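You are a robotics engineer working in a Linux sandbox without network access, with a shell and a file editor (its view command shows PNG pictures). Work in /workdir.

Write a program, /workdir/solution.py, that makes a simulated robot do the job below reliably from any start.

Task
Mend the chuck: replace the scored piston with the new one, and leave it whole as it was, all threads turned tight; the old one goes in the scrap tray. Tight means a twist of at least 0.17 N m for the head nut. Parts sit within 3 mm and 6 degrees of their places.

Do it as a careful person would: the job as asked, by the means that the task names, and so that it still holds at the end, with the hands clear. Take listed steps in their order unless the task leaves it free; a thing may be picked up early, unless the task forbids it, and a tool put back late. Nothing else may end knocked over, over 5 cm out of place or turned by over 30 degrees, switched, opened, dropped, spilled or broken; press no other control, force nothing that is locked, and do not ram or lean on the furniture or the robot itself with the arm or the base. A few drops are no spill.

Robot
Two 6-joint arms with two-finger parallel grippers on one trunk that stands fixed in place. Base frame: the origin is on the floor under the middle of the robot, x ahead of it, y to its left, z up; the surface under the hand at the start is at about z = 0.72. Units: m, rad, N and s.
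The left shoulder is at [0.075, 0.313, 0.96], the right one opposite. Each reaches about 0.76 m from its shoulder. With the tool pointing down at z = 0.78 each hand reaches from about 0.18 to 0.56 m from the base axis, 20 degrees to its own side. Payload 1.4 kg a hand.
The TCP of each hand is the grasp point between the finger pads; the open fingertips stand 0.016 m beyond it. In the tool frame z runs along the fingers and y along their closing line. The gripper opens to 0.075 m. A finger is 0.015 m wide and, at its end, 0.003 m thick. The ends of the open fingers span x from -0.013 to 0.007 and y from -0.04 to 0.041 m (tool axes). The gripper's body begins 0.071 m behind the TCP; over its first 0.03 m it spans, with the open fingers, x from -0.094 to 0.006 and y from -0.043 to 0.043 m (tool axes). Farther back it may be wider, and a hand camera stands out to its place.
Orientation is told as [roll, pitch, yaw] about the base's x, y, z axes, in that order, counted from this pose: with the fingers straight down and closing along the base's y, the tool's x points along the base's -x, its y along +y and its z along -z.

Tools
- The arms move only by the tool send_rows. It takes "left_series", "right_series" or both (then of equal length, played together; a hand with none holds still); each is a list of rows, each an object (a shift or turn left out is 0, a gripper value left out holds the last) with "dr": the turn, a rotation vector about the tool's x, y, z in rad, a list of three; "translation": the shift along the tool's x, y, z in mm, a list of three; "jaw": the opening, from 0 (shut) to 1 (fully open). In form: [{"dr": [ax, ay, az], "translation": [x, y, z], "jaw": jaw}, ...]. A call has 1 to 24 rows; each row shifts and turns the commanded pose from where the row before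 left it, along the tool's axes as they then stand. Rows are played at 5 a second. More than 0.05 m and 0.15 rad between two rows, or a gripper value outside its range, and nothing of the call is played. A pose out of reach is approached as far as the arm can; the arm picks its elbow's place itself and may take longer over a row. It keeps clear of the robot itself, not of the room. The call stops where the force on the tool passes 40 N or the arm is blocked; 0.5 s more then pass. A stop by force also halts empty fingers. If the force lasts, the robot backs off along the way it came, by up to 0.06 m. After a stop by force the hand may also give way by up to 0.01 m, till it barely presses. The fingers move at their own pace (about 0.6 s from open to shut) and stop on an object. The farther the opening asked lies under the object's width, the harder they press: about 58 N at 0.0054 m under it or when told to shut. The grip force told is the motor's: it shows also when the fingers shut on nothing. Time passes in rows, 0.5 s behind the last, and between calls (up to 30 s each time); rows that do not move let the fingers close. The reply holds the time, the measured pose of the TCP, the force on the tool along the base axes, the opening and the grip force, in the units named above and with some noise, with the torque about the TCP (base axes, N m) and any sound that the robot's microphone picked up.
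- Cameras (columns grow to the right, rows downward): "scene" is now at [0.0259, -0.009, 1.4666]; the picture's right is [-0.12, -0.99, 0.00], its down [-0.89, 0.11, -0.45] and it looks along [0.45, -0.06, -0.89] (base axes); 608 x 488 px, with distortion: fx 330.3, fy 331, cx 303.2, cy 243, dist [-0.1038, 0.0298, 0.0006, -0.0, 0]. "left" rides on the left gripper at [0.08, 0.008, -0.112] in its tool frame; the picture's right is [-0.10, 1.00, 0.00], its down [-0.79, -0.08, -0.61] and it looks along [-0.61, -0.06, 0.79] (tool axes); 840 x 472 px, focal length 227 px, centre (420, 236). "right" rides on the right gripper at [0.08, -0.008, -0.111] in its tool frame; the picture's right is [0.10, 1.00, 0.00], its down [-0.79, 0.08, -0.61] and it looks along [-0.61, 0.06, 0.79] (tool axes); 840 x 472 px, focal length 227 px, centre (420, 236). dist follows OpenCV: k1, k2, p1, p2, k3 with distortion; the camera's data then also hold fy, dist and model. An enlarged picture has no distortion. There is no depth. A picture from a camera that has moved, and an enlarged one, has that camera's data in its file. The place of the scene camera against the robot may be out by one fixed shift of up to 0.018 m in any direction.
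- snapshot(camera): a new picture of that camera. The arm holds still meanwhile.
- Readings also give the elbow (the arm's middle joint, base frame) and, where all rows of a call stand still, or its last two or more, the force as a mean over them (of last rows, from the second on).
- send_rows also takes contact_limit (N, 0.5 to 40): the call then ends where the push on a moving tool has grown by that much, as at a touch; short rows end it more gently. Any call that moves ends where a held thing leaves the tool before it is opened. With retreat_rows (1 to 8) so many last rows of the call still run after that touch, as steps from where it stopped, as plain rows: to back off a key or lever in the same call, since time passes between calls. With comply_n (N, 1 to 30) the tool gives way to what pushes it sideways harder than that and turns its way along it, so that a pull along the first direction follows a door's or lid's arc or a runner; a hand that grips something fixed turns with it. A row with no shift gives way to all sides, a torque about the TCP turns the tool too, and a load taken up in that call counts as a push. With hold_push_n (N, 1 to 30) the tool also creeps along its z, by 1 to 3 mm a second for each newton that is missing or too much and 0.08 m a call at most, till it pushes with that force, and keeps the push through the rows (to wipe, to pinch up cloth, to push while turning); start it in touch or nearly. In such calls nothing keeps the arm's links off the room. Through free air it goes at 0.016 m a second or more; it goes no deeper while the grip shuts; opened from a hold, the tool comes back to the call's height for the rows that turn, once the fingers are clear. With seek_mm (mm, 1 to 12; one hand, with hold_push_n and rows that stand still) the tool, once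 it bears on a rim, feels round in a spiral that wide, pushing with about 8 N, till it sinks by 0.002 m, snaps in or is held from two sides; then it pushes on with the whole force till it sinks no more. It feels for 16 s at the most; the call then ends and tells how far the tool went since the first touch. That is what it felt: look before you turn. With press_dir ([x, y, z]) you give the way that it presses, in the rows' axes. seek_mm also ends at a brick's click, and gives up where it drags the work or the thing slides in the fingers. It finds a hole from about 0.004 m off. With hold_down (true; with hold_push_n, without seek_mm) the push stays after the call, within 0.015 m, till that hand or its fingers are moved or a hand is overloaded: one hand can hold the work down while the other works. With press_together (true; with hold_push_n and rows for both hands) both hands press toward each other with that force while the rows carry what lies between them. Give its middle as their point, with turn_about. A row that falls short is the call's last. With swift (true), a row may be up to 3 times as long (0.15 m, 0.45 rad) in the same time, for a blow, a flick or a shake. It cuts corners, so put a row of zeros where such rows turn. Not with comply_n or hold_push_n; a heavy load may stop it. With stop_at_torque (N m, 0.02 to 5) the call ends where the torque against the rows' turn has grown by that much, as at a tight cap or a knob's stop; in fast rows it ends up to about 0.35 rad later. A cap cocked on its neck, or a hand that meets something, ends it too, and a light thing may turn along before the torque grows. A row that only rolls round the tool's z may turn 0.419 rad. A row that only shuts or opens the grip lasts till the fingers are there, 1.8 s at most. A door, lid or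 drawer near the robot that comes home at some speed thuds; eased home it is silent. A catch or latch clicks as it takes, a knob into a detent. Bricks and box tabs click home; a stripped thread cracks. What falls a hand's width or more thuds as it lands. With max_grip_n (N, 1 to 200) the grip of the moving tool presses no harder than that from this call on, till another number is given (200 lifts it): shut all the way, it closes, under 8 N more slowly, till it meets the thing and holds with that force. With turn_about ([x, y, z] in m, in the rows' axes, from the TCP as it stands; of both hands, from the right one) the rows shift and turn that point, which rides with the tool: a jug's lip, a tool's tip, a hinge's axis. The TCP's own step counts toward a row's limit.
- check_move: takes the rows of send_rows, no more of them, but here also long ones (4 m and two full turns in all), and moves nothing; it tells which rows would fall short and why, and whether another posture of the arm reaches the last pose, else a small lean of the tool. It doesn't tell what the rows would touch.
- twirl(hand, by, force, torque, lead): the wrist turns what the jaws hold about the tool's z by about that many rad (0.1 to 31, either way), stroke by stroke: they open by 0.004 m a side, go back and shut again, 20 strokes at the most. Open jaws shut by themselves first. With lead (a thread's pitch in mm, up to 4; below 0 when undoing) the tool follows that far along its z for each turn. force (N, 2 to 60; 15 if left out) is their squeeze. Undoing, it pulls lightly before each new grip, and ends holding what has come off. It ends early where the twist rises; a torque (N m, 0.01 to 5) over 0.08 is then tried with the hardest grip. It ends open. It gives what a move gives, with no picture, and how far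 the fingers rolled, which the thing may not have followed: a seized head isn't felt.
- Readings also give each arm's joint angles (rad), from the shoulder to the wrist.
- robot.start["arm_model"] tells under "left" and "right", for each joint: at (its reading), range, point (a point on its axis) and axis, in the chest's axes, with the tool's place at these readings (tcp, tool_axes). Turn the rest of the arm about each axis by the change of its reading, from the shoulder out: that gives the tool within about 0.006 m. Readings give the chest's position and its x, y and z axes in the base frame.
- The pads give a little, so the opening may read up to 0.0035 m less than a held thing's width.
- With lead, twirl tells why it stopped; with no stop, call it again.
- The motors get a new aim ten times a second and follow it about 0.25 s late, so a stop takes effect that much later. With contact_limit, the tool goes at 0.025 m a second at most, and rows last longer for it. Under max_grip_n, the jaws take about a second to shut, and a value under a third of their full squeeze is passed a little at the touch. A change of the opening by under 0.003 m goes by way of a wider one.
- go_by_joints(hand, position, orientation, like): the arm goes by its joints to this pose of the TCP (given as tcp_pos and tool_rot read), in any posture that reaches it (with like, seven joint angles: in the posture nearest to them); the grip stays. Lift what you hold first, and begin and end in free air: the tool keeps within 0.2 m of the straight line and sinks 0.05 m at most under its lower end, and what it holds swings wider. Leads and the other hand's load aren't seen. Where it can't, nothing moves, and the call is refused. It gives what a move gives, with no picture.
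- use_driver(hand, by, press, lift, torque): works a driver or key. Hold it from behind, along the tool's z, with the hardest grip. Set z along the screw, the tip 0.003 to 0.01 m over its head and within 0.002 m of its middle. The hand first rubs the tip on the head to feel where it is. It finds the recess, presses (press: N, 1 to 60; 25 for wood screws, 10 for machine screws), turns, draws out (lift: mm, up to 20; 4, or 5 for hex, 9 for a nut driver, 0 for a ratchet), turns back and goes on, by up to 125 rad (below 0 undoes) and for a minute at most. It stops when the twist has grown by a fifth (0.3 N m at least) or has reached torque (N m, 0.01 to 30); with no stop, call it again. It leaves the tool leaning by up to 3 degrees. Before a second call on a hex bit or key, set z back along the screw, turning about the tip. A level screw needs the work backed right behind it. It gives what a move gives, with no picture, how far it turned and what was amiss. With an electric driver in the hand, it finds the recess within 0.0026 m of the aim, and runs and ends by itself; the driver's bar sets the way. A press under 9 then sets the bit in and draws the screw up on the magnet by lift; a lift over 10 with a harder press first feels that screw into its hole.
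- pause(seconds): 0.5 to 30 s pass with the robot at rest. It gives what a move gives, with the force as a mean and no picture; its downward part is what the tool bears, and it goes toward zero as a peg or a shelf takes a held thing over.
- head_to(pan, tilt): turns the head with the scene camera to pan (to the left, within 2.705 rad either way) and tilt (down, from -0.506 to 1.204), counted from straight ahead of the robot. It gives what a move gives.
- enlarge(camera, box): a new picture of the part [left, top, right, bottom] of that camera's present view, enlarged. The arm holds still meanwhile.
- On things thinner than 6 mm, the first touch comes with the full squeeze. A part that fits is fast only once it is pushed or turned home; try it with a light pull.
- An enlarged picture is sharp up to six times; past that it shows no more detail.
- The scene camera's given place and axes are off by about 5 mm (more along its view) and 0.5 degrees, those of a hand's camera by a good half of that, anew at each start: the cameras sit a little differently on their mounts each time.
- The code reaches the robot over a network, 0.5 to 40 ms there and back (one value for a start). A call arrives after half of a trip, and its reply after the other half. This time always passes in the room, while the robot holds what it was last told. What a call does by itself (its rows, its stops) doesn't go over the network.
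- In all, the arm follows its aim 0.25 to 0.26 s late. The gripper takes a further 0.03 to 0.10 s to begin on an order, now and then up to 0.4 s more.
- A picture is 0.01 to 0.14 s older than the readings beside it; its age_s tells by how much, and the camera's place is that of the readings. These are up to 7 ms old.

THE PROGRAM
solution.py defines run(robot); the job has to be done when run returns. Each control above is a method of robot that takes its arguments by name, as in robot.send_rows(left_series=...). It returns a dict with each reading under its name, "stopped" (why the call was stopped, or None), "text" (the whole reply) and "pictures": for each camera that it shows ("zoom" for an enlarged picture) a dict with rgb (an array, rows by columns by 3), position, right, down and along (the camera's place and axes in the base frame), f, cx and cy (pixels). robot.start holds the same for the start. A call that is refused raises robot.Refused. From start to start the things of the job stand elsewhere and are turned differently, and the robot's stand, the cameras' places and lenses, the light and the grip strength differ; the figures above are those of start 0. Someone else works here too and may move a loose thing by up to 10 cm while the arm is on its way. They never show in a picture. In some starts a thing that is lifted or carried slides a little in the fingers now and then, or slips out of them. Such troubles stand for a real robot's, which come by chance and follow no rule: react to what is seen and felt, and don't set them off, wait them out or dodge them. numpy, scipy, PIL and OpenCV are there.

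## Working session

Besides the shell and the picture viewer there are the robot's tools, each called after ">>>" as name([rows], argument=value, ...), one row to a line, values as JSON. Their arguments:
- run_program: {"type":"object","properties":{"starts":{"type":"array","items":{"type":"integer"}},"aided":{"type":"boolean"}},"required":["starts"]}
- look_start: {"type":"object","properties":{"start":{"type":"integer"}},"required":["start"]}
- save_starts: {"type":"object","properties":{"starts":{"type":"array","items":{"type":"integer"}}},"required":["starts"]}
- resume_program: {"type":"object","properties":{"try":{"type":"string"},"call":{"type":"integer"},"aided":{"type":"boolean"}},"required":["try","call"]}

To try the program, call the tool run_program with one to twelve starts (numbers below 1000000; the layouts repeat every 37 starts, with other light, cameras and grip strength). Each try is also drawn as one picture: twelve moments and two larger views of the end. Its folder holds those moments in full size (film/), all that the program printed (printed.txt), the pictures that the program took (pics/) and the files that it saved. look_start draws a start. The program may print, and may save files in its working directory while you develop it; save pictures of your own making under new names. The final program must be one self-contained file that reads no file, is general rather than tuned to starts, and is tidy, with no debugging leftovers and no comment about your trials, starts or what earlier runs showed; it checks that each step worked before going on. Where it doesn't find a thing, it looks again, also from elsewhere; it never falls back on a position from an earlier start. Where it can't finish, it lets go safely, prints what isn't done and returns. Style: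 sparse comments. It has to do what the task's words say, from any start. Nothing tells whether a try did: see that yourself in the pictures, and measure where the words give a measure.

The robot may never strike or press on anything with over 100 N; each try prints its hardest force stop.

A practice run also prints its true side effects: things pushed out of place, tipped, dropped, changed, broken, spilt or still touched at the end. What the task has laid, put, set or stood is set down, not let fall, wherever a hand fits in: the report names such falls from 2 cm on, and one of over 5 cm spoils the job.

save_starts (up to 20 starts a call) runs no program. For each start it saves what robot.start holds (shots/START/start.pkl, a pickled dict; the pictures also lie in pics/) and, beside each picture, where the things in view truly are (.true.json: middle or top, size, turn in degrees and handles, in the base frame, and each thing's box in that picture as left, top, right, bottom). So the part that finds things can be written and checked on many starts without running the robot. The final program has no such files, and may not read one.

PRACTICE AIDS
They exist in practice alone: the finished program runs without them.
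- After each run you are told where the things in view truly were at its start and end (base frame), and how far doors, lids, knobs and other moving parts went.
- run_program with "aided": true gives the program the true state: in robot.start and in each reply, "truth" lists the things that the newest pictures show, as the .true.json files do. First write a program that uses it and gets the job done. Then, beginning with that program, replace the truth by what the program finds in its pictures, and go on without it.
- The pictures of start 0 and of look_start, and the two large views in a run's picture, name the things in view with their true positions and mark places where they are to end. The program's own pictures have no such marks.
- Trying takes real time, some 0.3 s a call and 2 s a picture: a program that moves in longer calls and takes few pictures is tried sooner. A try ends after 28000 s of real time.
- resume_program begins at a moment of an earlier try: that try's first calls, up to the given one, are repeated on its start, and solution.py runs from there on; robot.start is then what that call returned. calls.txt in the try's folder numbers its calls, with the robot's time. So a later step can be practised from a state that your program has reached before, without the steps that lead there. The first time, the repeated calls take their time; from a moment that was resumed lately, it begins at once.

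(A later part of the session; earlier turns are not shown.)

```bash
cd /workdir && cat src/f_bench.py
```

```text
# ---------------------------------------------------------------- what stands on the bench

def hand_shape():
    """Points on the shut fingers, the gripper's body and the camera in the tool's axes, and how each moves with the opening."""
    heights, ends, thickness = np.transpose([(-50, -93, 25), (-46, -93, 23), (-41, -68, 20), (-31, -48, 16), (-16, -32, 9), (2, -18, 5), (16, -4, 2.5)])
    finger = [(x, y, z) for z in np.linspace(16, -47, 10) for y in (0, np.interp(z, heights, thickness))
              for x in np.linspace(np.interp(z, heights, ends), 6, 2 - int(np.interp(z, heights, ends) / 10))]
    body = [(x, y, -71) for x in np.linspace(-94, 6, 9) for y in (6, 19, 32, 45)]
    body += [(x, y, z) for x, z in ((60, -92), (80, -98), (100, -105), (108, -130)) for y in (6, 18, 30)]
    body += [(x, 40, z) for x in (-85, -44, -3) for z in (-100, -135, -170, -215)]
    half, moves = np.vstack([finger, body]), np.repeat([(0, 0.5, 0), (0, 0, 0)], [len(finger), len(body)], 0)
    return np.vstack([half, half * (1, -1, 1)]), np.vstack([moves, -moves])


HAND, SPREAD = hand_shape()
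BERTH = np.clip(0.15 * (TIP - HAND[:, 2]) - 1, -1, 7)


def scrapes(tool, width, things=()):
    """How far a hand would come too near to the table or to the very shape of one of these things."""
    points = apply(tool, HAND + SPREAD * width)
    depths = [thing.bite(points) for thing in things if thing.depth_of(points).max() > -7]
    return max(0.0, (np.max([TABLE - points[:, 2], *depths], 0) + BERTH).max())


def cheapest(options):
    return min(options, key=lambda option: option[0])


class Thing:
    def __init__(self, name, solids, unseen=()):
        self.name, self.solids, self.bulk, self.round = name, solids, [*solids, *unseen], is_round(solids)
        self.hull = np.vstack([solid.hull() for solid in solids])
        self.low, self.high = self.hull.min(0) * (1, 1, 0), self.hull.max(0)
        self.middle, self.size = (self.low + self.high) / 2, np.mean(np.sort(self.high - self.low)[1:])
        self.T, self.yaw, self.last = None, 0.0, np.zeros(3)
        self.seated = self.astray = False

    def forget(self):
        self.last, self.T, self.seated, self.astray = apply(self.T, self.middle), None, False, True

    def lost(self, how):
        self.forget()
        return Trouble(f'the {self.name} {how}')

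    def corners(self, margin=0.0):
        return np.array(np.meshgrid(*zip(self.low - margin, self.high + margin))).reshape(3, -1).T

    def depth_of(self, points):
        """How deep each point lies in the thing's box; below zero outside."""
        p = apply(inv(self.T), points)
        return np.minimum(p - self.low, self.high - p).min(-1)

    def bite(self, points):
        """The same for its very shape."""
        p = apply(inv(self.T), points)
        return np.max([solid.depth_of(p) for solid in self.bulk], 0)

    def covers(self, point, margin=0.0):
        return np.all(abs(apply(inv(self.T), np.r_[point[:2], TABLE])[:2]) < self.high[:2] + margin)

    def stands_at(self, T):
        """Of the two ways round in which an oblong thing may stand, take the one nearer to how it last stood."""
        self.yaw += wrap(yaw_of(T) - self.yaw, np.pi)
        self.T = upright(T[:3, 3], self.yaw)


class Part(Thing):
    """A part of the chuck. It starts to engage at entry above its seat. The fingertips go down to grip, the pads bear at waist."""
    # Roll and pitch, in degrees, at which a part may be let go on its way back to standing, and how much is left to do then.
    ROUND_LAYS = [(0, 0, 0), (0, 10, 1), (0, 20, 3), (0, 90, 12), (0, 98, 13), (0, 106, 15), (0, 180, 24), (0, 150, 26)]
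    FLAT_LAYS = [(0, 0, 0), (0, 15, 2), (20, 0, 3), (42, 0, 5), (90, 0, 12), (110, 0, 15), (0, 90, 16), (0, 98, 18), (180, 0, 30)]
    LEANS = (0, 12, -12, 25, -24, 37, -30, 47, -35, 53)

    def __init__(self, name, solids, seat, entry, width, grip, waist, leans, tips=(), weight=0.4):
        super().__init__(name, solids)
        self.seat, self.entry, self.grip, self.waist, self.weight = np.array(seat, float), entry, grip, waist, weight
        self.width = self.span = width
        self.leans, self.tips, self.seated, self.in_hand = np.radians(leans), tips, True, None
        self.fitted = [solid.moved(self.seat) for solid in solids]
        self.lays = [(cost, self.lying(sign * roll, sign * pitch))
                     for roll, pitch, cost in (self.ROUND_LAYS if self.round else self.FLAT_LAYS) for sign in (1, -1)]

    def fills(self, arm):
        return abs(arm.width + 1.3 - self.span) < 3

    def lying(self, roll, pitch, yaw=0):
        """Its pose on a floor at the origin, turned by these degrees."""
        axes = Rotation.from_euler('xyz', (roll, pitch, yaw), degrees=True).as_matrix()
        return pose((*-(axes @ self.middle)[:2], -(self.hull @ axes[2]).min()), axes)

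    def rests(self, propped=False):
        """The ways in which it may lie after a fall: by itself, or propped on something."""
        if self.round:
            tipped = [self.lying(0, pitch, yaw) for pitch in ((25, 70, 115, 150) if propped else self.tips) for yaw in range(0, 360, 20)]
            return [self.lying(0, 0), self.lying(0, 180), *tipped]
        tilts = [(0, 0), (90, 0), (-90, 0), (180, 0), (0, 90), (0, -90)] if self.waist > 5 else [(0, 0)]
        if propped:
            tilts = [sign * np.array(tilt) for tilt in ((20, 0), (42, 0), (66, 0), (0, 12), (0, 28), (0, 45), (0, 62)) for sign in (1, -1)]
        return [self.lying(*tilt, yaw) for tilt in tilts for yaw in range(0, 180, 10)]

    def best_lay(self, in_hand, span):
        """The pose nearest to standing in which this grip can set it down, and its cost."""
        for cost, lay in self.lays:
            tool = raised(lay, TABLE) @ inv(in_hand)
            if tool[2, 2] < -0.55 and scrapes(tool, span + 8) < 1:
                return cost, lay
        return np.inf, None

    def holds(self, T):
        """Ways to take hold of it as it lies, the best first: a cost, its pose in the tool's axes and its width there."""
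        if self.round:
            level = np.arctan2(T[2, 1], T[2, 0])
            barrels = [solid for solid in self.solids if solid.z[0] < self.waist < solid.z[1] or np.ptp(solid.z) > 12]
            pinches = [((0, 0, np.mean(solid.z)), (-np.sin(a), np.cos(a), 0), 2 * solid.radius)
                       for solid in barrels for a in level + np.radians(range(0, 180, 20))]
        else:
            x, y = self.high[:2] - 4
            edges = [(0, y), (0, -y), (x, 0), (-x, 0), *np.multiply(SIGNS, (42, y))]
            pinches = [((along, 0, self.waist), (0, 1, 0), self.width) for along in (0, 20, -20, 42, -42)]
            pinches += [((*at, self.waist), (0, 0, 1), 2 * self.waist) for at in edges]
        holds = []
        for (at, across, span), sign, lean, depth in product(pinches, (1, -1), self.LEANS, (7, 4, 2.3)):
            closing = sign * T[:3, :3] @ across
            if abs(closing[2]) < 0.7:
                tool = pose(apply(T, at), level_about(closing)) @ hand(-UP * depth, 0, lean * DEG)
                points = apply(inv(T) @ tool, HAND + SPREAD * (span + 2))
                if all(solid.depth_of(points).max() < 0 for solid in self.solids):
                    cost = abs(lean) / 25 + 5 / depth + norm(at - UP * self.waist) / 25 + 5 * abs(closing[2])
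                    holds.append((cost + self.best_lay(inv(tool) @ T, span)[0], inv(tool) @ T, span))
        holds.sort(key=lambda hold: hold[0])
        return [(cost - holds[0][0], in_hand, span) for cost, in_hand, span in holds]


class Bench:
    """Keeps track of where things are, from the cameras."""

    def __init__(self, robot):
        self.robot = robot
        self.arms = [Arm(robot, side) for side in ('left', 'right')]
        self.chuck = Thing('chuck', BODY, FITTINGS)
        self.scrap, self.stock = Thing('scrap tray', tray('red', 130, 110, 25)), Thing('blue tray', tray('blue', 120, 100, 11))
        self.nuts = [Part('head nut', NUT, (x, y, 97), 8, 24.5, 6, 13, (0, 12, 22, 32, 40), (54, 90)) for x, y in STUDS]
        self.head = Part('jaw head', HEAD, (0, 0, 71), 34, 45, 6, 13, (0, 12, -12, 24, -24, 36), weight=2.0)
        self.bush = Part('guide bush', BUSH, (0, 0, 66.5), 23.5, 26, 6.5, 10, (8, 18, 28, 38), (42, 90))
        self.gasket = Part('gasket', GASKET, (0, 0, 66), 39, 48, 0, 2.5, (0, 12, -12, 24, -24, 36))
        self.old = Part('scored piston', piston('rust', 'black'), (0, 0, 46), 20, 10, 24, 31, (15, 0, 28, 40, 48), (90, 104))
        self.new = Part('new piston', piston('mirror', 'ring'), (0, 0, 46), 20, 10, 24, 31, (15, 0, 28, 40, 48), (90, 104))
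        self.new.seated = False
        self.parts = [*self.nuts, self.head, self.bush, self.gasket, self.old, self.new]
        self.gaze, self.lift = tuple(robot.start['head pan, tilt']), 0.0
        self.arm = self.survey = self.at_first = self.bare = self.blocked = None
        self.kept = {}

    def things(self, *but):
        for arm in self.arms:
            if arm.part:
                arm.carry_along()
        return [t for t in (self.chuck, self.scrap, self.stock, *self.parts) if t.T is not None and t not in but]

    def bodies(self, *but):
        return [(thing.solids, thing.T) for thing in self.things(*but)]

    def all_but_trays(self):
        return self.things(self.scrap, self.stock)

    def stack(self):
        return [self.chuck] + [part for part in self.parts if part.seated]

    def stack_solids(self):
        return BODY + [solid for part in self.stack()[1:] for solid in part.fitted]

    def seat_of(self, part):
        return self.chuck.T @ pose(part.seat)

    def floor_at(self, point):
        trays = [t for t in (self.scrap, self.stock) if t.T is not None]
        return np.r_[point[:2], TABLE + 4 * any(t.covers(point) for t in trays)]

    # The scene camera

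    def scene_shot(self, points=None):
        lens = self.robot.start['pictures']['scene']
        size = np.array(lens['rgb'].shape[1::-1])
        low, high = np.zeros(2), size
        if points is not None:
            p = apply(inv(self.survey.shot.T), points)
            flat = p[:, :2] / np.maximum(p[:, 2:], 50)
            k1, k2 = lens.get('dist', (0, 0))[:2]
            r2 = np.minimum((flat ** 2).sum(1, keepdims=True), 2)
            pixels = flat * (1 + k1 * r2 + k2 * r2 ** 2) * lens['f'] + (lens['cx'], lens['cy'])
            low = np.clip(pixels.min(0), 0, size - 40)
            high = np.clip(pixels.max(0), low + 40, size)
        shot = Shot(self.robot.enlarge(camera='scene', box=[int(v) for v in (*low, *high)])['pictures']['zoom'])
        shot.T = raised(shot.T, self.lift)
        return shot

    def scene_view(self, place, radius):
        return self.scene_shot([place + (radius * a, radius * b, 20) for a, b in SIGNS])

    def survey_at(self, gaze):
        if gaze != self.gaze:
            self.robot.head_to(pan=gaze[0], tilt=gaze[1])
            self.gaze = gaze
        self.survey = Survey(self.scene_shot(), gaze)
        return self.survey

    def surveys(self):
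        """Wide views of the table, the head turning to another side for each."""
        pan, tilt = self.robot.start['head pan, tilt']
        return map(self.survey_at, ((pan, tilt), (pan - 0.45, 1.0), (pan + 0.45, 1.0)))

    def find_chuck(self):
        for survey in self.surveys():
            for place in survey.places('black'):
                fit = hunt(self.scene_view(place, 150), self.stack_solids(), [place], turns(30, 2 * np.pi), 75,
                           prior=stiffness(30, (0.3, 0.3, 20)), grain=3)
                print('chuck?', place, fit and (fit.score, fit.T[:3, 3], yaw_of(fit.T) / DEG))  #D
                if fit and fit.score > 0.55:
                    self.lift += TABLE - fit.T[2, 3]
                    self.chuck.T = upright((*fit.T[:2, 3], TABLE), yaw_of(fit.T))
                    for part in self.stack()[1:]:
                        part.T = self.seat_of(part)
                    return
        raise Trouble('the chuck is not in sight')

    def find_tray(self, thing, surveys):
        for survey in surveys:
            for place in survey.places(thing.solids[0].stuff)[:2]:
                fit = hunt(self.scene_view(place, 130), thing.solids, [place], turns(18), 55, self.bodies(thing), grain=2.5)
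                print(thing.name, place, fit and (fit.score, fit.T[:3, 3], yaw_of(fit.T) / DEG))  #D
                if fit and fit.score > 0.33:
                    thing.T = upright((*fit.T[:2, 3], TABLE), yaw_of(fit.T))
                    return True
        return False

    def shadow(self, things, margin):
        """The cells of the table that these things hide from the scene camera."""
        chart = np.zeros(GRID.shape[:2], np.uint8)
        for thing in things:
            ground = self.survey.shot.on_level(self.survey.shot.project(apply(thing.T, thing.corners(margin))), TABLE)
            cv2.fillConvexPoly(chart, cv2.convexHull(((ground[:, 1::-1] - CORNER[::-1]) / CELL).astype(np.int32)), 1)
        return chart > 0

    def map_table(self):
        """Chart where there is table under the known things, and where unknown things may stand in the hands' way."""
        self.bare = self.survey.bare | (self.shadow(self.things(), 25) & self.survey.top)
        self.bare = cv2.morphologyEx(self.bare.astype(np.uint8), cv2.MORPH_CLOSE, np.ones((4, 4), np.uint8)) > 0
        shoulders = [(arm.chain.points[0][:2] - CORNER) / CELL for arm in self.arms]
        between_us = np.zeros(self.bare.shape, np.uint8)
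        cv2.fillConvexPoly(between_us, cv2.convexHull(np.vstack([np.argwhere(self.bare), shoulders])[:, ::-1].astype(np.int32)), 1)
        free = self.bare | ((between_us > 0) & ((inset(self.survey.top) < 12) | (GRID[..., 0] < 240)))
        self.blocked, self.at_first = inset(~free), self.survey

    def find_standing(self, part):
        """Look all over the table for a part that stands by itself."""
        best = NO_MATCH
        for survey in self.surveys():
            odd = ~survey.bare & (inset(survey.top) > 8) & ~self.shadow(self.all_but_trays(), -8) & (inset(~survey.bare) < 90)
            odd &= (share(survey.bare, 100) > 0.4) | self.shadow(self.things(), 40)
            odd &= np.min([norm(GRID - arm.chain.points[0][:2]) for arm in self.arms], 0) < 680
            places = sorted((self.floor_at(at) for at in GRID[::8, ::8][share(odd, 36)[::8, ::8] > 0.04]), key=norm)
            while places and best.merit < 0.62:
                middle = np.mean([p for p in places if norm(p - places[0]) < 160], 0)
                near = [abs(p - middle).max() < 100 or p is places[0] for p in places]
                best = better(best, self.match(self.scene_view(middle, 130), part, [p for p, n in zip(places, near) if n], turns(1), 26))
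                places = [p for p, n in zip(places, near) if not n]
            if best.merit > 0.5:
                break
        if best.merit < 0.47:
            raise Trouble(f'the {part.name} is not in sight')
        part.T = upright(self.floor_at(best.T[:3, 3]))

    def whereabouts(self, part):
        """Places for a lost part: those at which the scene camera shows something new, and those that it cannot see."""
        news = self.survey_at(self.at_first.gaze).news(self.at_first)
        hidden, hands = self.shadow(self.all_but_trays(), 6), self.at_first.cells('black', 10) & ~self.bare
        table = (inset(~self.bare) < 15) & (inset(~hands) > 14)
        shown = peaks(share(share(news & table & ~hidden, part.size), part.size / 2) - 0.04, 1.4 * part.size, 4)
        behind = [self.floor_at(at) for at in GRID[::7, ::7][(hidden & table)[::7, ::7]] if not self.chuck.covers(at, -10)]
        on_top = apply(self.chuck.T, [(x, 0, 97 if self.head.seated else 68) for x in (-42, -14, 14, 42)])
        unseen = sorted([self.floor_at(part.last), *behind, *on_top], key=lambda place: norm(place - part.last))
        return [self.floor_at(at) for at in shown], unseen

    def match(self, shot, part, places, rests, reach, prior=ON_TABLE):
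        fit = hunt(shot, part.solids, places, rests, reach, self.bodies(part), prior, grain=max(1.5, reach / 17))
        print('  match', len(self.robot.log), part.name, len(places), len(rests), fit and '%.2f %d %s tilt %.0f %s' % (fit.merit, fit.count, apply(fit.T, part.middle), tilt_of(fit.T) / DEG, self.taken(part, fit.T)), 'cpu %.0f' % time.process_time())  #D
        return fit if fit and not self.taken(part, fit.T) else NO_MATCH

    # The hands' cameras

    def fix(self, arm):
        """Learn the hand's true pose from how its camera sees the chuck."""
        T, C = arm.T, self.chuck.T
        carry = lever(C[:3, 3] - T[:3, 3])
        doubt = carry @ arm.doubt() @ carry.T
        search = np.clip(2 * np.sqrt(np.trace(doubt[:3, :3])), 8, 70)
        shot = arm.look(apply(C, self.chuck.corners(search / 2) + UP * 5))
        if shot is None:
            return False
        solids, others, prior = self.stack_solids(), self.bodies(*self.stack()), np.linalg.inv(4 * doubt)
        fit = Fit([shot], solids, C, prior, others)
        if fit.score < 0.6:
            wide = Fit([shot], solids, C, prior, others, search=search, slack=4)
            fit = max(fit, Fit([shot], solids, wide.T, prior, others), key=lambda f: f.score)
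        true, back = C @ inv(fit.T) @ arm.T, np.linalg.inv(carry)
        print('  fix', len(self.robot.log), '%.2f %d' % (fit.score, fit.count), gap(true, arm.T) / U)  #D
        if fit.score < 0.55 or fit.count < 120:
            return False
        arm.learn(true, back @ np.linalg.inv(fit.info / 4 + stiffness(50, 20)) @ back.T)
        return True

    def see(self, arm, thing, reach):
        """Find a thing that stands within reach of where it was last seen."""
        shot = arm.look(apply(thing.T, thing.corners(6) + reach * np.sign(thing.corners()) * (1, 1, 0)))
        if shot is None:
            return False
        steps = np.arange(-(reach // 32), reach // 32 + 1) * 32
        places = [self.floor_at(thing.T[:2, 3] + (x, y)) - UP * 4 * (thing is self.scrap) for x in steps for y in steps]
        rests = [upright((0, 0, 0), yaw_of(thing.T)) @ T for T in turns(1 if thing.round or reach < 32 else 18)]
        prior, others = stiffness((30, 30, 0.03 if thing in self.nuts else 4), (0.1, 0.1, 20)), self.bodies(thing)
        for height in (0,) if thing in self.nuts else (0, 9, -9):
            fit = hunt(shot, thing.solids, [place + UP * height for place in places], rests, min(reach, 24), others, prior)
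            print('  see', len(self.robot.log), thing.name, reach, height, fit and ('%.2f %d' % (fit.score, fit.count), fit.T[:3, 3], gap(fit.T, thing.T) / U))  #D
            if fit and fit.merit > (0.34 if thing is self.scrap else 0.44) and not self.taken(thing, fit.T):
                thing.stands_at(fit.T)
                return True
        return False

    def taken(self, thing, T):
        """Whether something else is known to be where a small part seems to be."""
        middle = apply(T, [thing.middle])
        return thing.round and any(other.bite(middle)[0] > -4 for other in self.things(thing))

    def loosened(self, shots, part, T):
        """A match that is free to tilt and rise from this pose."""
        for slack in (3, 3, 1.5):
            T = Fit(shots, part.solids, T, stiffness(8, 8), self.bodies(part), slack=slack).T
        return T

    def weigh(self, shots, part, T, doubt=0.0):
        """How well a pose suits all these shots, each of which may be a little out."""
        fits = [Fit([shot], part.solids, T, stiffness(1, 0.1), self.bodies(part), slack=2) for shot in shots]
        merit = sum(fit.score * fit.count for fit in fits) / (sum(fit.count for fit in fits) + 10 * len(shots))
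        print('  weigh %.2f %s tilt %.0f' % (merit - doubt, apply(T, part.middle), tilt_of(T) / DEG), ['%.2f %d' % (fit.score, fit.count) for fit in fits])  #D
        return NO_MATCH if self.taken(part, T) else SimpleNamespace(T=T, merit=merit - doubt)

    def verdict(self, shots, part, matches):
        """The one of these matches that suits all shots best; loosened only where that is clearly better."""
        poses = [match.T for match in matches if match.merit]
        return better(NO_MATCH, *[self.weigh(shots, part, T) for T in poses],
                      *[self.weigh(shots, part, self.loosened(shots, part, T), 0.05) for T in poses])

    def see_on_chuck(self, arm, part):
        """Whether the camera shows a part on its seat or on its way there."""
        seat = self.seat_of(part)
        shot = arm.look(apply(seat, np.vstack([part.corners(8), part.corners() + UP * part.entry])))
        prior = stiffness((0.05, 0.05, 3), 0.1) if part.round else stiffness(2, 1)
        for height in np.arange(0, part.entry, 3) if shot else ():
            fit = Fit([shot], part.solids, raised(seat, height), prior, self.bodies(part))
            print('  sits', len(self.robot.log), part.name, '%.2f %d' % (fit.score, fit.count), gap(fit.T, seat) / U)  #D
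            if fit.score > (0.35 if part is self.bush else 0.45):
                part.T, part.seated = raised(seat, fit.T[2, 3] - seat[2, 3]), True
                return True
        return False

    def is_home(self, part):
        return part.seated and part.T[2, 3] < self.seat_of(part)[2, 3] + 2.2

    def see_held(self, arm):
        """Measure how the part sits between the fingers; tells how far it has slid."""
        part = arm.part
        shot = arm.look(apply(arm.T @ part.in_hand, part.corners(14)))
        others = self.bodies(part)
        axes = np.kron(np.eye(2), arm.T[:3, :3])
        firm = stiffness((2, 2, 0.03 if part in self.nuts else 0.5), 0.1 if part.round else 1)
        fit = Fit([shot], part.solids, part.T, axes @ firm @ axes.T, others)
        loose = Fit([shot], part.solids, part.T, axes @ stiffness((2, 0.3, 6), (0.3, 4, 0.3)) @ axes.T, others, search=10, slack=3)
        loose = Fit([shot], part.solids, loose.T, axes @ stiffness((2, 0.3, 2), (0.3, 2, 0.3)) @ axes.T, others)
        print('  held', len(self.robot.log), part.name, *['%.2f %d %s' % (f.score, f.count, (axes.T @ gap(f.T, part.T) / U).round(1)) for f in (fit, loose)])  #D
        if loose.score > fit.score + 0.08:
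            fit = loose
        if fit.score > 0.42:
            part.in_hand = inv(arm.T) @ fit.T
```

```bash
cd /workdir && sed -n 1,345p src/g_job.py
```

```text
# ---------------------------------------------------------------- moving things about

def grip_of(part, lean, yaw=0.0):
    """The part's pose in the axes of a tool that holds it."""
    return inv(hand(UP * part.grip, yaw, lean))


class Hands(Bench):
    """Picks, carries and sets down parts, clear of everything else."""
    STAND = np.array([180.0, 915.0])

    def other(self, arm):
        return self.arms[arm is self.arms[0]]

    def holder(self, part):
        return next((arm for arm in self.arms if arm.part is part), None)

    def clash(self, points, things):
        """How far these points would reach into the margin round a thing, the robot's stand or unknown ground."""
        depths = [thing.depth_of(points).max() + 8 for thing in things]
        depths.append((self.STAND - points[:, ::2]).min(1).max())
        depths.append(np.minimum(lookup(self.blocked, points), TABLE + 280 - points[:, 2]).max())
        return max(0.0, *depths)

    def above(self, arm, T, rise):
        """The pose that much higher, or as high as the arm reaches."""
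        return next((raised(T, h) for h in np.arange(rise, 0, -6) if arm.room(raised(T, h)) > DEG), T)

    def travel(self, arm, goal, jaw=None):
        """Go up, across and down to a pose, no higher than the things in the way ask for."""
        load = apply(arm.part.in_hand, arm.part.hull[::3]) if arm.part else np.zeros((0, 3))
        shape = np.vstack([HAND + SPREAD * max(arm.width, jaw or 0), load])
        things, pace, best = self.things(arm.part), 13 if arm.part else 30, None
        short = norm(gap(goal, arm.T)[:2]) < 20
        for level in TABLE + np.array([0] * int(short) + [60, 90, 120, 132, 150, 180, 230, 280]):
            ends = [self.above(arm, T, level - apply(T, shape)[:, 2].min()) for T in (arm.T, goal)]
            up, down = arm.line([ends[0]], 20), arm.line([goal], 15, start=ends[1])
            across = arm.arc(up[-1], down[0], pace)
            swept = [apply(arm.true_pose(q), shape) for q in np.linspace(across[0], across[-1], len(across) * pace // 13)]
            depth = sum(max(self.clash(points, things), TABLE + 14 - points[:, 2].min()) for points in swept)
            if best is None or depth < best[0] - 5:
                best = depth, up + across[1:] + down[1:]
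            if best[0] < 5:
                break
        print('  travel', arm.side, goal[:3, 3].round(), 'level', level, 'clash', round(best[0]), len(best[1]))  #D
        arm.parked = False
        mishap(self, arm, eased(best[1]))  #D
        arm.steer(eased(best[1]), jaw=jaw)
        arm.settle(goal, 10)

    def park(self, arm):
        if not arm.parked:
            rest = hand(arm.chain.points[0] * (0, 1.07, 0) + (270, 0, TABLE + 340), 0, 25 * DEG)
            up = arm.line([self.above(arm, arm.T, TABLE + 190 - arm.T[2, 3])], 25)
            arm.steer(eased(up + arm.arc(up[-1], arm.joints_for(rest))[1:]))
            if not arm.part:
                arm.jaws(OPEN, max_grip_n=200)
            arm.parked = True

    def park_both(self):
        for arm in self.arms:
            self.park(arm)

    def view_of(self, arm, place, height, turn, lean):
        """A pose from which the hand sees a place: farther back, higher or less turned where it must be."""
        bearing = arm.bearing(place)
        for most, higher, back in product((1, 0.5), (0, 70, 140), range(20, 400, 20)):
            tip = np.r_[place[:2] - back * np.array([np.cos(bearing), np.sin(bearing)]), TABLE + height + higher]
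            tip[0] = max(tip[0], self.STAND[0] + 80)
            view = hand(tip, bearing + turn * DEG * min(most, 60 / back), (lean + min(back / 10, 20)) * DEG)
            if self.clash(apply(view, HAND + SPREAD * OPEN), self.things(arm.part)) < 12 and arm.room(view) > 6 * DEG:
                return view
        raise Trouble(f'the {arm.side} hand gets no view of its work')

    def wake(self, arm):
        """Clear the way for an arm and, the first time, find where its camera and its hand truly are."""
        self.park(self.other(arm))
        if arm.sighted:
            return
        reach = norm(GRID - arm.chain.points[0][:2])
        plain = inset(self.bare & ~self.shadow(self.things(), 0)) * (reach < 470) * (GRID[..., 0] > 350)
        for at in peaks(plain, 80, 4):
            yaw = arm.bearing(np.r_[at, 0])
            self.travel(arm, hand((*(at - 70 * np.array([np.cos(yaw), np.sin(yaw)])), TABLE + 150), yaw))
            if arm.find_mount():
                break
        fixes = 0
        for view in ((175, 0, 10), (150, 45, 0), (150, -45, 0), (140, 0, 32), (140, 80, 10), (160, -20, 20)):
            self.travel(arm, self.view_of(arm, self.chuck.T[:3, 3], *view))
            fixes += self.fix(arm)
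        if fixes < 3:
            raise Trouble(f"the {arm.side} hand's camera does not find the chuck")
        arm.sighted = True

    def strain(self, arm, tool, rise):
        """A cost for how near the joints come to their ends at a pose and that much above it."""
        if (self.STAND - apply(tool, HAND)[:, ::2]).min(1).max() > 22:
            return np.inf
        room = arm.room(raised(tool, rise), tool) / DEG
        return max(0, 8 - room) ** 2 / 6 if room > 1 else np.inf

    def stance(self, arm, part, T, in_hand):
        """What it costs to hold a part at this pose, and for a round part that stands the turn of that pose which costs least."""
        on_chuck = self.chuck.covers(T[:3, 3])
        top = max(apply(t.T, t.corners())[:, 2].max() for t in self.stack() if t is not part)
        rise = top + 10 - T[2, 3] if on_chuck else 45
        things = self.things(part, *(self.stack() if on_chuck else ()))
        beside = [thing for thing in things if not thing.covers(T[:3, 3])]
        bearing, best = arm.bearing(T[:3, 3]), (np.inf, None)
        yaws = sorted(range(-100, 101, 20), key=abs) if part.round and tilt_of(T) < 3 * DEG else []
        for turned in [upright(T[:3, 3], bearing + yaw * DEG) for yaw in yaws] or [T]:
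            tool = turned @ inv(in_hand)
            cost = abs(wrap(heading(tool) - bearing))
            if cost < best[0]:
                cost += self.clash(apply(tool, HAND + SPREAD * (part.span + 16)), beside) / 2
            if cost < best[0]:
                cost += self.strain(arm, tool, rise) if scrapes(tool, part.span + 16, things) < 5 else np.inf
            if cost < best[0]:
                best = cost, turned
        return best

    def plan(self, arm, part, *poses, leans=None):
        """The cost of the best grip with which an arm gets a part to all of these poses, and that grip."""
        best = (np.inf, None)
        for k, lean in enumerate(leans or part.leans):
            for yaw in (0,) if part.round else (0, np.pi):
                if k < best[0]:
                    grip = grip_of(part, lean, yaw)
                    best = cheapest([best, (k + sum(self.stance(arm, part, T, grip)[0] for T in poses), grip)])
        return best

    def tool_at(self, arm, part, T, in_hand):
        """The pose of a tool that holds a part at this place."""
        T = None if in_hand is None else self.stance(arm, part, T, in_hand)[1]
        if T is None:
            raise Trouble(f'the {arm.side} hand cannot hold the {part.name} there')
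        return T @ inv(in_hand)

    def free_spot(self, part, near, arms, cost, patience=np.inf):
        """The pose on bare table, close to a point and to these arms, that suits a cost best."""
        free = self.bare.copy()
        for thing in self.things(part) + [place for owner, place in self.kept.items() if owner is not part]:
            free &= thing.depth_of(np.dstack([GRID, np.full(free.shape, thing.T[2, 3] + 1)])) < 0
        room, edge = inset(free), inset(self.bare)
        reach = np.max([norm(GRID - arm.chain.points[0][:2]) for arm in arms], 0)
        outline = np.array([(x, y, 0) for x in np.linspace(part.low[0], part.high[0], 5) for y in (part.low[1], 0, part.high[1])])
        spots = []
        for at in GRID[::4, ::4][((room > 35) & (reach < 600))[::4, ::4]]:
            for turn in turns(1 if part.round else 8, 2 * np.pi):
                T = upright((*at, TABLE), yaw_of(self.chuck.T)) @ turn
                clear = lookup(room, apply(T, outline)).min()
                if clear > 22:
                    risk = max(0, 40 - clear) / 8 + max(0, (130 if part.round else 80) - lookup(edge, apply(T, outline)).min()) / 20
                    spots.append((norm(at - near[:2]) / 40 + risk + max(0, lookup(reach, at) - (440 if part.round else 400)) / 15, T))
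        best, tried = (np.inf, None), 0
        for base, T in sorted(spots, key=lambda spot: spot[0]):
            if base + 1.5 < best[0] and tried < patience:
                best = cheapest([best, (base + cost(T), T)])
                tried += best[1] is not None
        if best[1] is None:
            raise Trouble(f'there is no free place for the {part.name}')
        print('  spot', part.name, apply(inv(self.chuck.T), best[1][:3, 3]), round(best[0], 1))  #D
        return best[1]

    def clamp(self, arm, part, force=200):
        arm.jaws(0, max_grip_n=force)
        if not part.fills(arm):
            show(arm, 'MISSED')  #D
            raise part.lost('is not between the fingers')

    def hold(self, arm, part, in_hand):
        arm.part, part.seated, part.in_hand = part, False, in_hand.copy()
        part.in_hand[1, 3] -= apply(in_hand, UP * part.waist)[1]
        if part.round:
            part.in_hand = part.in_hand @ upright((0, 0, 0), np.arctan2(-in_hand[1, 0], in_hand[1, 1]))

    def release(self, arm):
        part = arm.give_up()
        arm.go(arm.T)
        arm.jaws(part.span + 14)

    def pick(self, arm, part, grip):
        """Take a loose part from where it stands."""
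        self.wake(arm)
        hover = part.high[2] - part.grip + 18
        for _ in range(4):
            tool = self.tool_at(arm, part, part.T, grip)
            self.travel(arm, raised(tool, hover), jaw=part.width + 20)
            self.fix(arm)
            if not (self.see(arm, part, 20) or self.see(arm, part, 110)):
                raise part.lost('is not where it was')
            if norm(gap(part.T, tool @ grip)[:2]) < 6:
                break
        if part.round:
            part.T = upright(part.T[:3, 3], yaw_of(tool @ grip))
        tool = part.T @ inv(grip)
        arm.settle(raised(tool, hover - 12), 1.5)
        arm.settle(raised(tool, max(0, 4 - part.grip)), 0.8, pace=6)
        if part.grip < 4:
            arm.go(raised(tool, -2), pace=2)
        self.clamp(arm, part)
        self.hold(arm, part, inv(arm.T) @ part.T)
        arm.go(raised(arm.T, 20), pace=6)
        self.see_held(arm)

    def set_down(self, arm, T):
        """Lower the held part until the table or a tray bears it, and let go."""
        part = arm.part
        self.travel(arm, raised(self.tool_at(arm, part, T, part.in_hand), 20))
        self.see_held(arm)
        self.fix(arm)
        tool = (upright(T[:3, 3], yaw_of(arm.T @ part.in_hand)) if part.round and tilt_of(T) < 3 * DEG else T) @ inv(part.in_hand)
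        arm.settle(raised(tool, 10), 2, tries=2)
        for depth in range(5, 26, 5):
            arm.go(raised(tool, -depth), pace=3)
            show(arm, 'put %.1f' % (arm.T[2, 3] - tool[2, 3]))  #D
            if arm.T[2, 3] > tool[2, 3] - depth + 3:
                break
        if arm.T[2, 3] > tool[2, 3] + 10:
            self.bare &= norm(GRID - T[:2, 3]) > 20
            raise Trouble(f'something is in the way of the {part.name}')
        self.release(arm)
        arm.go(backed(arm.T, part.high[2] - part.grip + 18), pace=8)

    def put(self, arm, T):
        part = arm.part
        self.set_down(arm, T)
        part.stands_at(upright(self.floor_at(part.T[:3, 3]), part.yaw))
        if not self.see(arm, part, 15):
            raise part.lost('does not stand where it was put')

    def bring(self, part, goal, arms, leans=None):
        """Get a part into the fingers of one of these arms, with a grip that suits its goal; by way of the table if need be."""
        def to_goal(arm, *poses):
            return self.plan(arm, part, *poses, goal, leans=leans)

        taker = min(arms, key=lambda arm: to_goal(arm)[0])
        giver, limit = self.holder(part), to_goal(taker)[0] + 5
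        if giver in arms and self.stance(giver, part, goal, part.in_hand)[0] < limit:
            return giver
        if not giver:
            giver = min(self.arms, key=lambda arm: self.plan(arm, part, part.T)[0])
            cost, grip, arm = cheapest((*to_goal(arm, part.T), arm) for arm in arms)
            print('BRING', part.name, cost, limit, arm.side)  #D
            if cost < limit + self.plan(giver, part, part.T)[0]:
                self.pick(arm, part, grip)
                return arm
            self.pick(giver, part, self.plan(giver, part, part.T)[1])
        between_us = (giver.chain.points[0] + taker.chain.points[0]) / 2 + (280, 0, 0)
        self.put(giver, self.free_spot(part, between_us, (giver, taker),
                                       lambda T: self.stance(giver, part, T, part.in_hand)[0] + to_goal(taker, T)[0] - limit + 5))
        self.pick(taker, part, to_goal(taker, part.T)[1])
        return taker


# ---------------------------------------------------------------- parts gone astray

class Rescue(Hands):
    """Finds a part that has fallen or been moved, and stands it where it can be picked as usual."""

    def face(self, arm, place, turn, lean):
        self.wake(arm)
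        self.travel(arm, self.view_of(arm, place, 145, turn, lean), jaw=OPEN)
        self.fix(arm)

    def inspect(self, part, places):
        """The best match of a part at one of these places, seen close up from three sides."""
        middle, shots = np.mean(places, 0), []
        arm = min(self.arms, key=lambda arm: norm(arm.chain.points[0] - middle) + 120 * (arm is not self.arm))
        for turn in (-75, 75, 0):
            self.face(arm, middle, turn, 22)
            shots.append(arm.look([place + (0.8 * part.size + 24) * np.r_[sign, up] for place in places for sign in SIGNS for up in (0, 0.8)]))
        shots = [shot for shot in shots if shot]
        keep(self, 'i%d' % len(self.robot.log), part, places, [(s.rgb, s.f, s.centre, s.T, np.packbits(s.hidden)) for s in shots], self.robot.truth)  #D
        best = NO_MATCH
        for rests, prior in ((part.rests(), ON_TABLE), (part.rests(propped=True), stiffness(15, 8))):
            if best.merit < 0.5:
                best = better(best, self.verdict(shots, part, [self.match(shot, part, places, rests, 0.45 * part.size + 10, prior) for shot in shots]))
        print('INSPECT', len(self.robot.log), len(places), middle, '%.2f' % best.merit, 'cpu %.0f' % time.process_time())  #D
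        return best

    def search(self, part):
        """Look for a part on its seat, where something new shows on the table, and behind the things there."""
        if self.chuck.covers(part.last, 40):
            self.face(self.arm, self.seat_of(part)[:3, 3], 0, 0)
            if self.see_on_chuck(self.arm, part):
                return
        self.park_both()
        shown, unseen = self.whereabouts(part)
        best = better(NO_MATCH, *[self.inspect(part, [place]) for place in shown])
        while unseen and best.merit < 0.5:
            near = [place for place in unseen if norm(place - unseen[0]) < 70]
            unseen = [place for place in unseen if norm(place - unseen[0]) >= 70]
            best = better(best, self.inspect(part, near if part.round else [np.mean(near, 0)]))
        if best.merit < 0.42:
            raise Trouble(f'the {part.name} is not in sight')
        part.T = best.T

    def best_hold(self, part, T, holds, arms):
        """The cost of the best of these holds on a part at this pose, with the arm, the grip and its width."""
        things, best = self.things(part), (np.inf, None, None, None)
        rise = TABLE + 125 - T[2, 3] if self.chuck.covers(T[:3, 3], 40) else 45
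        for base, in_hand, span in holds:
            if base >= best[0]:
                break
            tool = T @ inv(in_hand)
            scrape = max(scrapes(backed(tool, away), span + 13, things) for away in (0, 15))
            for arm in arms if scrape < 4 else ():
                cost = base + 1.5 * scrape + (3 if arm.parked else norm(gap(tool, arm.T)[3:]) / 2)
                cost += self.clash(apply(tool, HAND + SPREAD * span), ()) / 4
                if cost < best[0]:
                    best = cheapest([best, (cost + self.strain(arm, tool, rise), arm, in_hand, span)])
        return best

    def check_lying(self, arm, part):
        """Measure anew how a part lies, unless something hides it from this hand."""
        shot = arm.look(apply(part.T, part.corners(24)))
        if shot and len(Outline(shot, part.solids, part.T, self.bodies(part)).points) > 45:
            fit = self.match(shot, part, [part.T[:3, 3]], [pose(axes=part.T[:3, :3])], 16, stiffness((30, 30, 1.5), (1, 1, 20)))
            fit = self.verdict([shot], part, [fit])
            if fit.merit < 0.35:
                raise part.lost('does not lie as it seemed to')
            part.T = fit.T

    def grab(self, part):
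        """Take up a part however it lies."""
        for attempt in range(5):
            cost, arm, in_hand, span = self.best_hold(part, part.T, part.holds(part.T), self.arms)
            if not arm:
                raise part.lost('lies where no hand gets hold of it')
            tool = part.T @ inv(in_hand)
            print('GRAB', part.name, 'cost %.1f' % cost, arm.side, span, 'z axis', tool[:3, 2], 'y axis', tool[:3, 1], 'lay', part.best_lay(in_hand, span)[0])  #D
            hover = backed(tool, 35)
            if scrapes(hover, span + 35, self.things(part)):
                hover = self.above(arm, hover, TABLE + 135 - hover[2, 3])
            if attempt and norm(gap(hover, arm.T)[:2]) < 15 and norm(gap(hover, arm.T)[3:]) < 0.4:
                break
            self.wake(arm)
            self.travel(arm, hover, jaw=span + 13)
            self.fix(arm)
            self.check_lying(arm, part)
        else:
            raise part.lost('does not lie still')
        arm.jaws(span + 13)
        for goal, within in ((hover, 1.5), (backed(tool, 35), 2), (backed(tool, 14), 1)):
```

```bash
cd /workdir && sed -n 346,700p src/g_job.py; cat src/h_run.py
```

```text
            arm.settle(goal, within)
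        arm.settle(tool, 1.5, tries=3, pace=4)
        part.span = span
        self.clamp(arm, part)
        self.hold(arm, part, inv(arm.T) @ part.T)
        rise = TABLE + 115 - apply(part.T, part.hull)[:, 2].min() if self.clash(apply(part.T, part.hull), [self.chuck]) else 0
        arm.go(self.above(arm, arm.T, max(rise, 20)), pace=5)
        self.see_held(arm)

    def lay_down(self, arm):
        """Set the held part on a free place, as nearly standing as the grip allows and so that it can be taken again."""
        part = arm.part
        lay = part.best_lay(part.in_hand, part.span)[1]
        if lay is None:
            raise Trouble(f'the {part.name} cannot be set down from this grip')
        holds = part.holds(lay)

        def best_turn(spot):
            return cheapest(self.stance(arm, part, spot @ turn @ lay, part.in_hand) for turn in turns(12, 2 * np.pi))

        def cost(spot):
            now, T = best_turn(spot)
            return now if T is None else now + self.best_hold(part, T, holds, [arm])[0]

        print('LAY', part.name, part.best_lay(part.in_hand, part.span)[0], 'cpu %.0f' % time.process_time())  #D
        self.set_down(arm, best_turn(self.free_spot(part, arm.T[:3, 3], [arm], cost, 15))[1])
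        part.forget()

    def is_handy(self, part):
        """Whether a loose part stands where a hand can pick it as usual."""
        place = part.T[:3, 3]
        if tilt_of(part.T) > 3 * DEG or abs(place[2] - self.floor_at(place)[2]) > 6 or self.chuck.covers(place, part.high[1] + 8):
            return False
        part.stands_at(upright(self.floor_at(place), yaw_of(part.T)))
        part.span = part.width
        return any(self.plan(arm, part, part.T)[0] < 20 for arm in self.arms)

    def locate(self, part):
        """See to it that a part is on the chuck, in the usual grip, or stands handy."""
        for _ in range(6):
            if part.astray and self.holder(part):
                self.lay_down(self.holder(part))
            if part.T is None:
                self.search(part)
                print('FOUND', len(self.robot.log), part.name, apply(part.T, part.middle), tilt_of(part.T) / DEG); truth(self.robot, part.name.split()[-1])  #D
            part.astray = not (part.seated or self.holder(part) or self.is_handy(part))
            if not part.astray:
                part.span = part.width
                return
            self.grab(part)
        raise Trouble(f'the {part.name} does not come to stand')

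    def locate_scrap(self):
        if self.scrap.T is None:
            self.park_both()
            if not self.find_tray(self.scrap, self.surveys()):
                raise Trouble('the scrap tray is not in sight')


# ---------------------------------------------------------------- the repair

class Repair(Rescue):
    PITCH, THREAD = 1.0, 6.1 * 2 * np.pi
    # Well over the 0.17 N m asked for, as the joints' friction shows in the reading.
    TWIST = 0.42

    def lift_off(self, part):
        """Draw a part up off the chuck; in stages, as fingers that lose it would shut on the piston's stem."""
        arm = self.arm
        grip = self.plan(arm, part, part.T)[1]
        tool, rise = self.tool_at(arm, part, part.T, grip), TABLE + self.chuck.high[2] + 9 - part.T[2, 3]
        self.travel(arm, raised(tool, rise - part.grip), jaw=part.width + 14)
        self.fix(arm)
        arm.settle(raised(tool, rise - part.grip - 5), 1.5)
        arm.settle(raised(tool, 5), 1.5)
        self.fix(arm)
        arm.settle(raised(tool, -1.0 * (part is self.gasket)), 0.7)
        self.clamp(arm, part)
        self.hold(arm, part, inv(arm.T) @ tool @ grip)
        stages = [raised(arm.T, min(height, rise)) for height in (12, 24, rise)]
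        for stage in stages:
            arm.go(stage, pace=4)
        arm.settle(stages[-1], 5)
        self.see_held(arm)

    def aside(self, part, cost):
        middle = self.chuck.T[:3, 3]
        return self.free_spot(part, middle + 0.12 * (self.arm.chain.points[0] - middle), [self.arm], cost)

    def keep_place(self, part):
        """Keep a place on the table free for a large part, before the small ones take the room."""
        grip, place = self.plan(self.arm, part, part.T)[1], Thing(part.name, part.solids)
        place.T = self.aside(part, lambda T: self.stance(self.arm, part, T, grip)[0])
        self.kept[part] = place

    def height(self, seat):
        """How far the held part is above its seat."""
        return (self.arm.T @ self.arm.part.in_hand)[2, 3] - seat[2, 3]

    def line_up(self, seat, attempt):
        """The tool's pose for seating the held part, which is brought just over where it engages; later attempts feel round that place."""
        arm, part = self.arm, self.arm.part
        if attempt == 0:
            self.travel(arm, raised(seat, part.entry + 14) @ inv(part.in_hand))
            self.see_held(arm)
        arm.settle(raised(seat, part.entry + 5) @ inv(part.in_hand), 1.2)
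        self.see_held(arm)
        self.fix(arm)
        seat = pose(0.7 * np.sqrt(max(0, attempt - 1)) * np.array([np.cos(2.4 * attempt), np.sin(2.4 * attempt), 0])) @ seat
        seat = bias(self, seat, attempt)  #D
        arm.settle(raised(seat, part.entry + 2) @ inv(part.in_hand), 0.45)
        print('  lined up', len(self.robot.log), gap(arm.T @ part.in_hand, seat) / U)  #D
        return seat @ inv(part.in_hand)

    def feel_round(self, tool):
        """Circle ever wider while the part bears lightly on the rim."""
        self.arm.go(*[pose(k / 4 * np.array([np.cos(0.8 * k), np.sin(0.8 * k), 0])) @ tool for k in range(1, 24)], tool)

    def insert(self, part):
        """Lower the held part on to the chuck and press it home."""
        arm = self.arm
        seat = self.tool_at(arm, part, self.seat_of(part), part.in_hand) @ part.in_hand
        for attempt in range(10):
            tool = self.line_up(seat, attempt)
            arm.go(raised(tool, part.entry - 9), pace=2)
            show(arm, 'entered %.1f' % (self.height(seat) - part.entry))  #D
            if self.height(seat) > part.entry - 5:
                self.feel_round(raised(tool, part.entry - 8))
                show(arm, 'felt %.1f' % (self.height(seat) - part.entry))  #D
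            if self.height(seat) > part.entry - 4:
                continue
            arm.go(raised(tool, -2), pace=4)
            arm.go(arm.T, arm.T, arm.T, push=5)
            show(arm, 'pressed %.1f' % self.height(seat))  #D
            if self.height(seat) < 1.8:
                break
        else:
            raise Trouble(f'the {part.name} does not go on to its seat')
        self.release(arm)
        part.T, part.seated = self.seat_of(part), True
        arm.go(raised(arm.T, self.chuck.high[2] + 10 - part.seat[2] - part.grip), pace=8)

    def sweep(self, nut):
        """The lean of the hand, and its first and last yaw, for the longest stroke round a stud."""
        stud, best = self.seat_of(nut)[:3, 3], (0.5, None)
        for lean in nut.leans:
            first = None
            for yaw in self.arm.bearing(stud) + np.radians(range(-126, 127, 6)):
                if self.arm.room(hand(stud + UP * 32, yaw, lean), hand(stud + UP * 8, yaw, lean)) < 5.5 * DEG:
                    first = None
                    continue
                first = yaw if first is None else first
                if yaw - first - 1.5 * lean > best[0]:
                    best = yaw - first - 1.5 * lean, (lean, first, yaw)
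        if best[1] is None:
            raise Trouble('a stud is out of reach')
        print('SWEEP', np.degrees(best[1]))  #D
        return best[1]

    def turn(self, start, stud, angle, heights, **options):
        """Swing the hand from a pose round the stud, rising by these heights on the way."""
        t = np.linspace(0, 1, int(abs(angle) / 0.37) + 2)[1:]
        rise = np.interp(t, np.linspace(0, 1, len(heights)), heights)
        poses = [upright(stud + UP * h, angle * k) @ pose(-stud) @ start for k, h in zip(t, rise)]
        self.arm.go(*poses, spin=0.41, swift=True, **options)

    def take_hold(self, nut, yaw, lean, force=200, look=False):
        """Shut the fingers on a nut that is on its stud, with the hand at this yaw."""
        arm, stud = self.arm, self.seat_of(nut)[:3, 3]
        tool = hand(stud + UP * 11, yaw, lean)
        if norm(apply(arm.T, UP * TIP) - stud) < 25:
            arm.jaws(44, max_grip_n=200)
            now = arm.bearing(stud) + wrap(heading(arm.T) - arm.bearing(stud))
            self.turn(hand(stud + UP * 11, now, lean), stud, yaw - now, (7, 7, 7, 7, 0))
        else:
            self.travel(arm, raised(tool, 21), jaw=44)
            look = True
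        if look:
            self.fix(arm)
        arm.settle(tool, 1.0)
        self.clamp(arm, nut, force)
        return tool

    def unscrew(self, nut):
        """Undo a nut under a light pull, stroke by stroke, until it comes off in the fingers."""
        arm, stud = self.arm, self.seat_of(nut)[:3, 3]
        lean, first, last = self.sweep(nut)
        for _ in np.arange(0, 2 * self.THREAD, last - first):
            tool = self.take_hold(nut, first, lean)
            level, in_hand = arm.T[2, 3], inv(arm.T) @ upright(stud + UP * 6, first)
            self.turn(tool, stud, last - first, (0, 10, 10, 10))
            print('  undone %.2f rise %.1f' % (_ / 2 / np.pi, arm.T[2, 3] - level))  #D
            if arm.T[2, 3] - level > 4:
                arm.go(hand(stud + UP * 30, last, lean))
            if arm.T[2, 3] - level > 12:
                self.hold(arm, nut, in_hand)
                self.see_held(arm)
                return
        raise Trouble('a nut does not come off')

    def start_thread(self, nut):
        """Put a nut on its stud and turn it until it stands a pull."""
        arm, stud = self.arm, self.seat_of(nut)[:3, 3]
        lean, first, last = self.sweep(nut)
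        self.bring(nut, self.seat_of(nut), [arm], [lean])
        seat = upright(stud, last)
        for attempt in range(10):
            tool = self.line_up(seat, attempt)
            arm.go(raised(tool, nut.entry - 5), pace=2)
            arm.go(arm.T, arm.T, push=4)
            show(arm, 'on stud %.1f' % self.height(seat))  #D
            self.turn(raised(tool, self.height(seat)), stud, first - last, (0, -1), push=4)
            level = self.height(seat)
            show(arm, 'started %.1f' % level)  #D
            arm.go(raised(arm.T, 9), pace=3)
            show(arm, 'pulled %.1f' % (self.height(seat) - level)); truth(self.robot, 'nut')  #D
            if self.height(seat) - level < 4:
                self.release(arm)
                nut.T, nut.seated = raised(seat, 3), True
                return
            self.turn(arm.T, stud, last - first, (3, 3))
        raise Trouble('a nut does not catch its thread')

    def twist(self, stud, drag):
        """Turn a gripped nut on by small steps; tells the twist that it bore, beyond the wrist's own drag."""
        arm, twists, most = self.arm, [0.0], 0.0
        while most < self.TWIST and len(twists) <= (32 if most > 0.08 else 10):
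            arm.play([upright(stud, -2 * DEG) @ pose(-stud) @ arm.aim], rest=2)
            twists.append(arm.moment[2] - drag)
            most = max(most, np.median(twists[-3:]))
        print('  TWIST', len(self.robot.log), round(drag, 2), np.round(twists, 2), gap(arm.aim, arm.read)[5] / DEG)  #D
        arm.go(arm.T)
        return most

    def tighten(self, nut):
        """Run a nut down in a grip that slips once it is snug, then twist it tight in the hardest grip."""
        arm, stud = self.arm, self.seat_of(nut)[:3, 3]
        lean, first, last = self.sweep(nut)
        drags = []
        for turned in np.arange(2 * (last - first), 2 * self.THREAD, last - first):
            self.turn(self.take_hold(nut, last, lean, 12), stud, first - last, (0, 0))
            drags.append(arm.moment[2])
            if turned > self.THREAD + 1:
                nut.T = self.seat_of(nut)
                self.take_hold(nut, (first + last) / 2 + 0.5, lean, look=True)
                if self.twist(stud, np.clip(np.median(drags), 0.1, 0.15)) > 0.75 * self.TWIST:
                    arm.jaws(44)
                    arm.go(raised(arm.T, 20))
                    return
        raise Trouble('a nut does not come tight')

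    def look_round(self):
        self.park_both()
        self.find_chuck()
        self.arm = min(self.arms, key=lambda arm: norm(arm.chain.points[0] - self.chuck.T[:3, 3]))
        self.find_tray(self.stock, [self.survey])
        self.locate_scrap()
        self.find_standing(self.new)
        self.map_table()
        self.keep_place(self.gasket)
        self.keep_place(self.head)

    def take_off(self, part):
        self.locate(part)
        if part.seated:
            self.wake(self.arm)
            (self.unscrew if part in self.nuts else self.lift_off)(part)
        if self.holder(part):
            self.put(self.arm, self.aside(part, lambda T: self.stance(self.arm, part, T, part.in_hand)[0]))
        self.kept.pop(part, None)

    def scrap_piston(self, part):
        self.locate_scrap()
        self.locate(part)
        if part.seated:
            self.wake(self.arm)
            self.lift_off(part)
        arm = self.bring(part, raised(self.scrap.T, 4), self.arms)
        self.travel(arm, raised(self.tool_at(arm, part, raised(self.scrap.T, 4), part.in_hand), 45))
        if not (self.see(arm, self.scrap, 24) or self.see(arm, self.scrap, 110)):
            raise self.scrap.lost('is not where it was')
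        self.put(arm, raised(self.scrap.T, 4))

    def put_on(self, part):
        self.locate(part)
        if part in self.nuts:
            if not part.seated:
                self.start_thread(part)
            self.tighten(part)
        else:
            if part.seated and not self.is_home(part):
                self.lift_off(part)
            if not part.seated:
                self.bring(part, self.seat_of(part), [self.arm])
                self.insert(part)
        self.fix(self.arm)
        if not (self.see_on_chuck(self.arm, part) and self.is_home(part)):
            raise part.lost('does not sit in its place')

    def regroup(self):
        """After a step has failed, ease the hands and open the empty ones."""
        for arm in self.arms:
            if not arm.parked:
                arm.play(between(arm.aim, arm.read, 10, 0.1), rest=3)
                if not arm.part and arm.squeeze > 3:
                    arm.jaws(arm.width + 16, max_grip_n=200)

    def persist(self, step, *parts):
        """Try a step until it works; tells whether it did."""
        for attempt in range(7):
            try:
                if attempt or step == self.let_go:
                    self.regroup()
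                step(*parts)
                return True
            except (Trouble, self.robot.Refused) as trouble:
                print(f'Trouble: {trouble}.')
                print('TROUBLE', len(self.robot.log)); truth(self.robot, '')  #D
        return False

    def steps(self):
        return [('find the things', self.look_round),
                *[(f'take off the {part.name}', self.take_off, part) for part in (*self.nuts, self.head, self.bush, self.gasket)],
                ('scrap the scored piston', self.scrap_piston, self.old),
                *[(f'fit the {part.name}', self.put_on, part) for part in (self.new, self.gasket, self.bush, self.head, *self.nuts[::-1])],
                ('clear the hands', self.park_both)]

    def let_go(self):
        """Leave what is held on the chuck if it is engaged there, else on the table, and clear the hands."""
        for arm in self.arms:
            if arm.part and norm(gap(arm.part.T, self.seat_of(arm.part))[:3]) < arm.part.entry - 2:
                self.release(arm)
            elif arm.part:
                self.lay_down(arm)
        self.park_both()
def run(robot):
    repair = Repair(robot)
    steps = repair.steps()
    for k, (name, *step) in enumerate(steps):
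        print('STEP', k, name, 'call', len(robot.log), 'cpu %.0f' % time.process_time()); k and keep(repair, 's%d' % (k - 1))  #D
        if not repair.persist(*step):
            print('Not done:', '; '.join(left[0] for left in steps[k:]))
            repair.persist(repair.let_go)
            return
        print('Done:', name)
```

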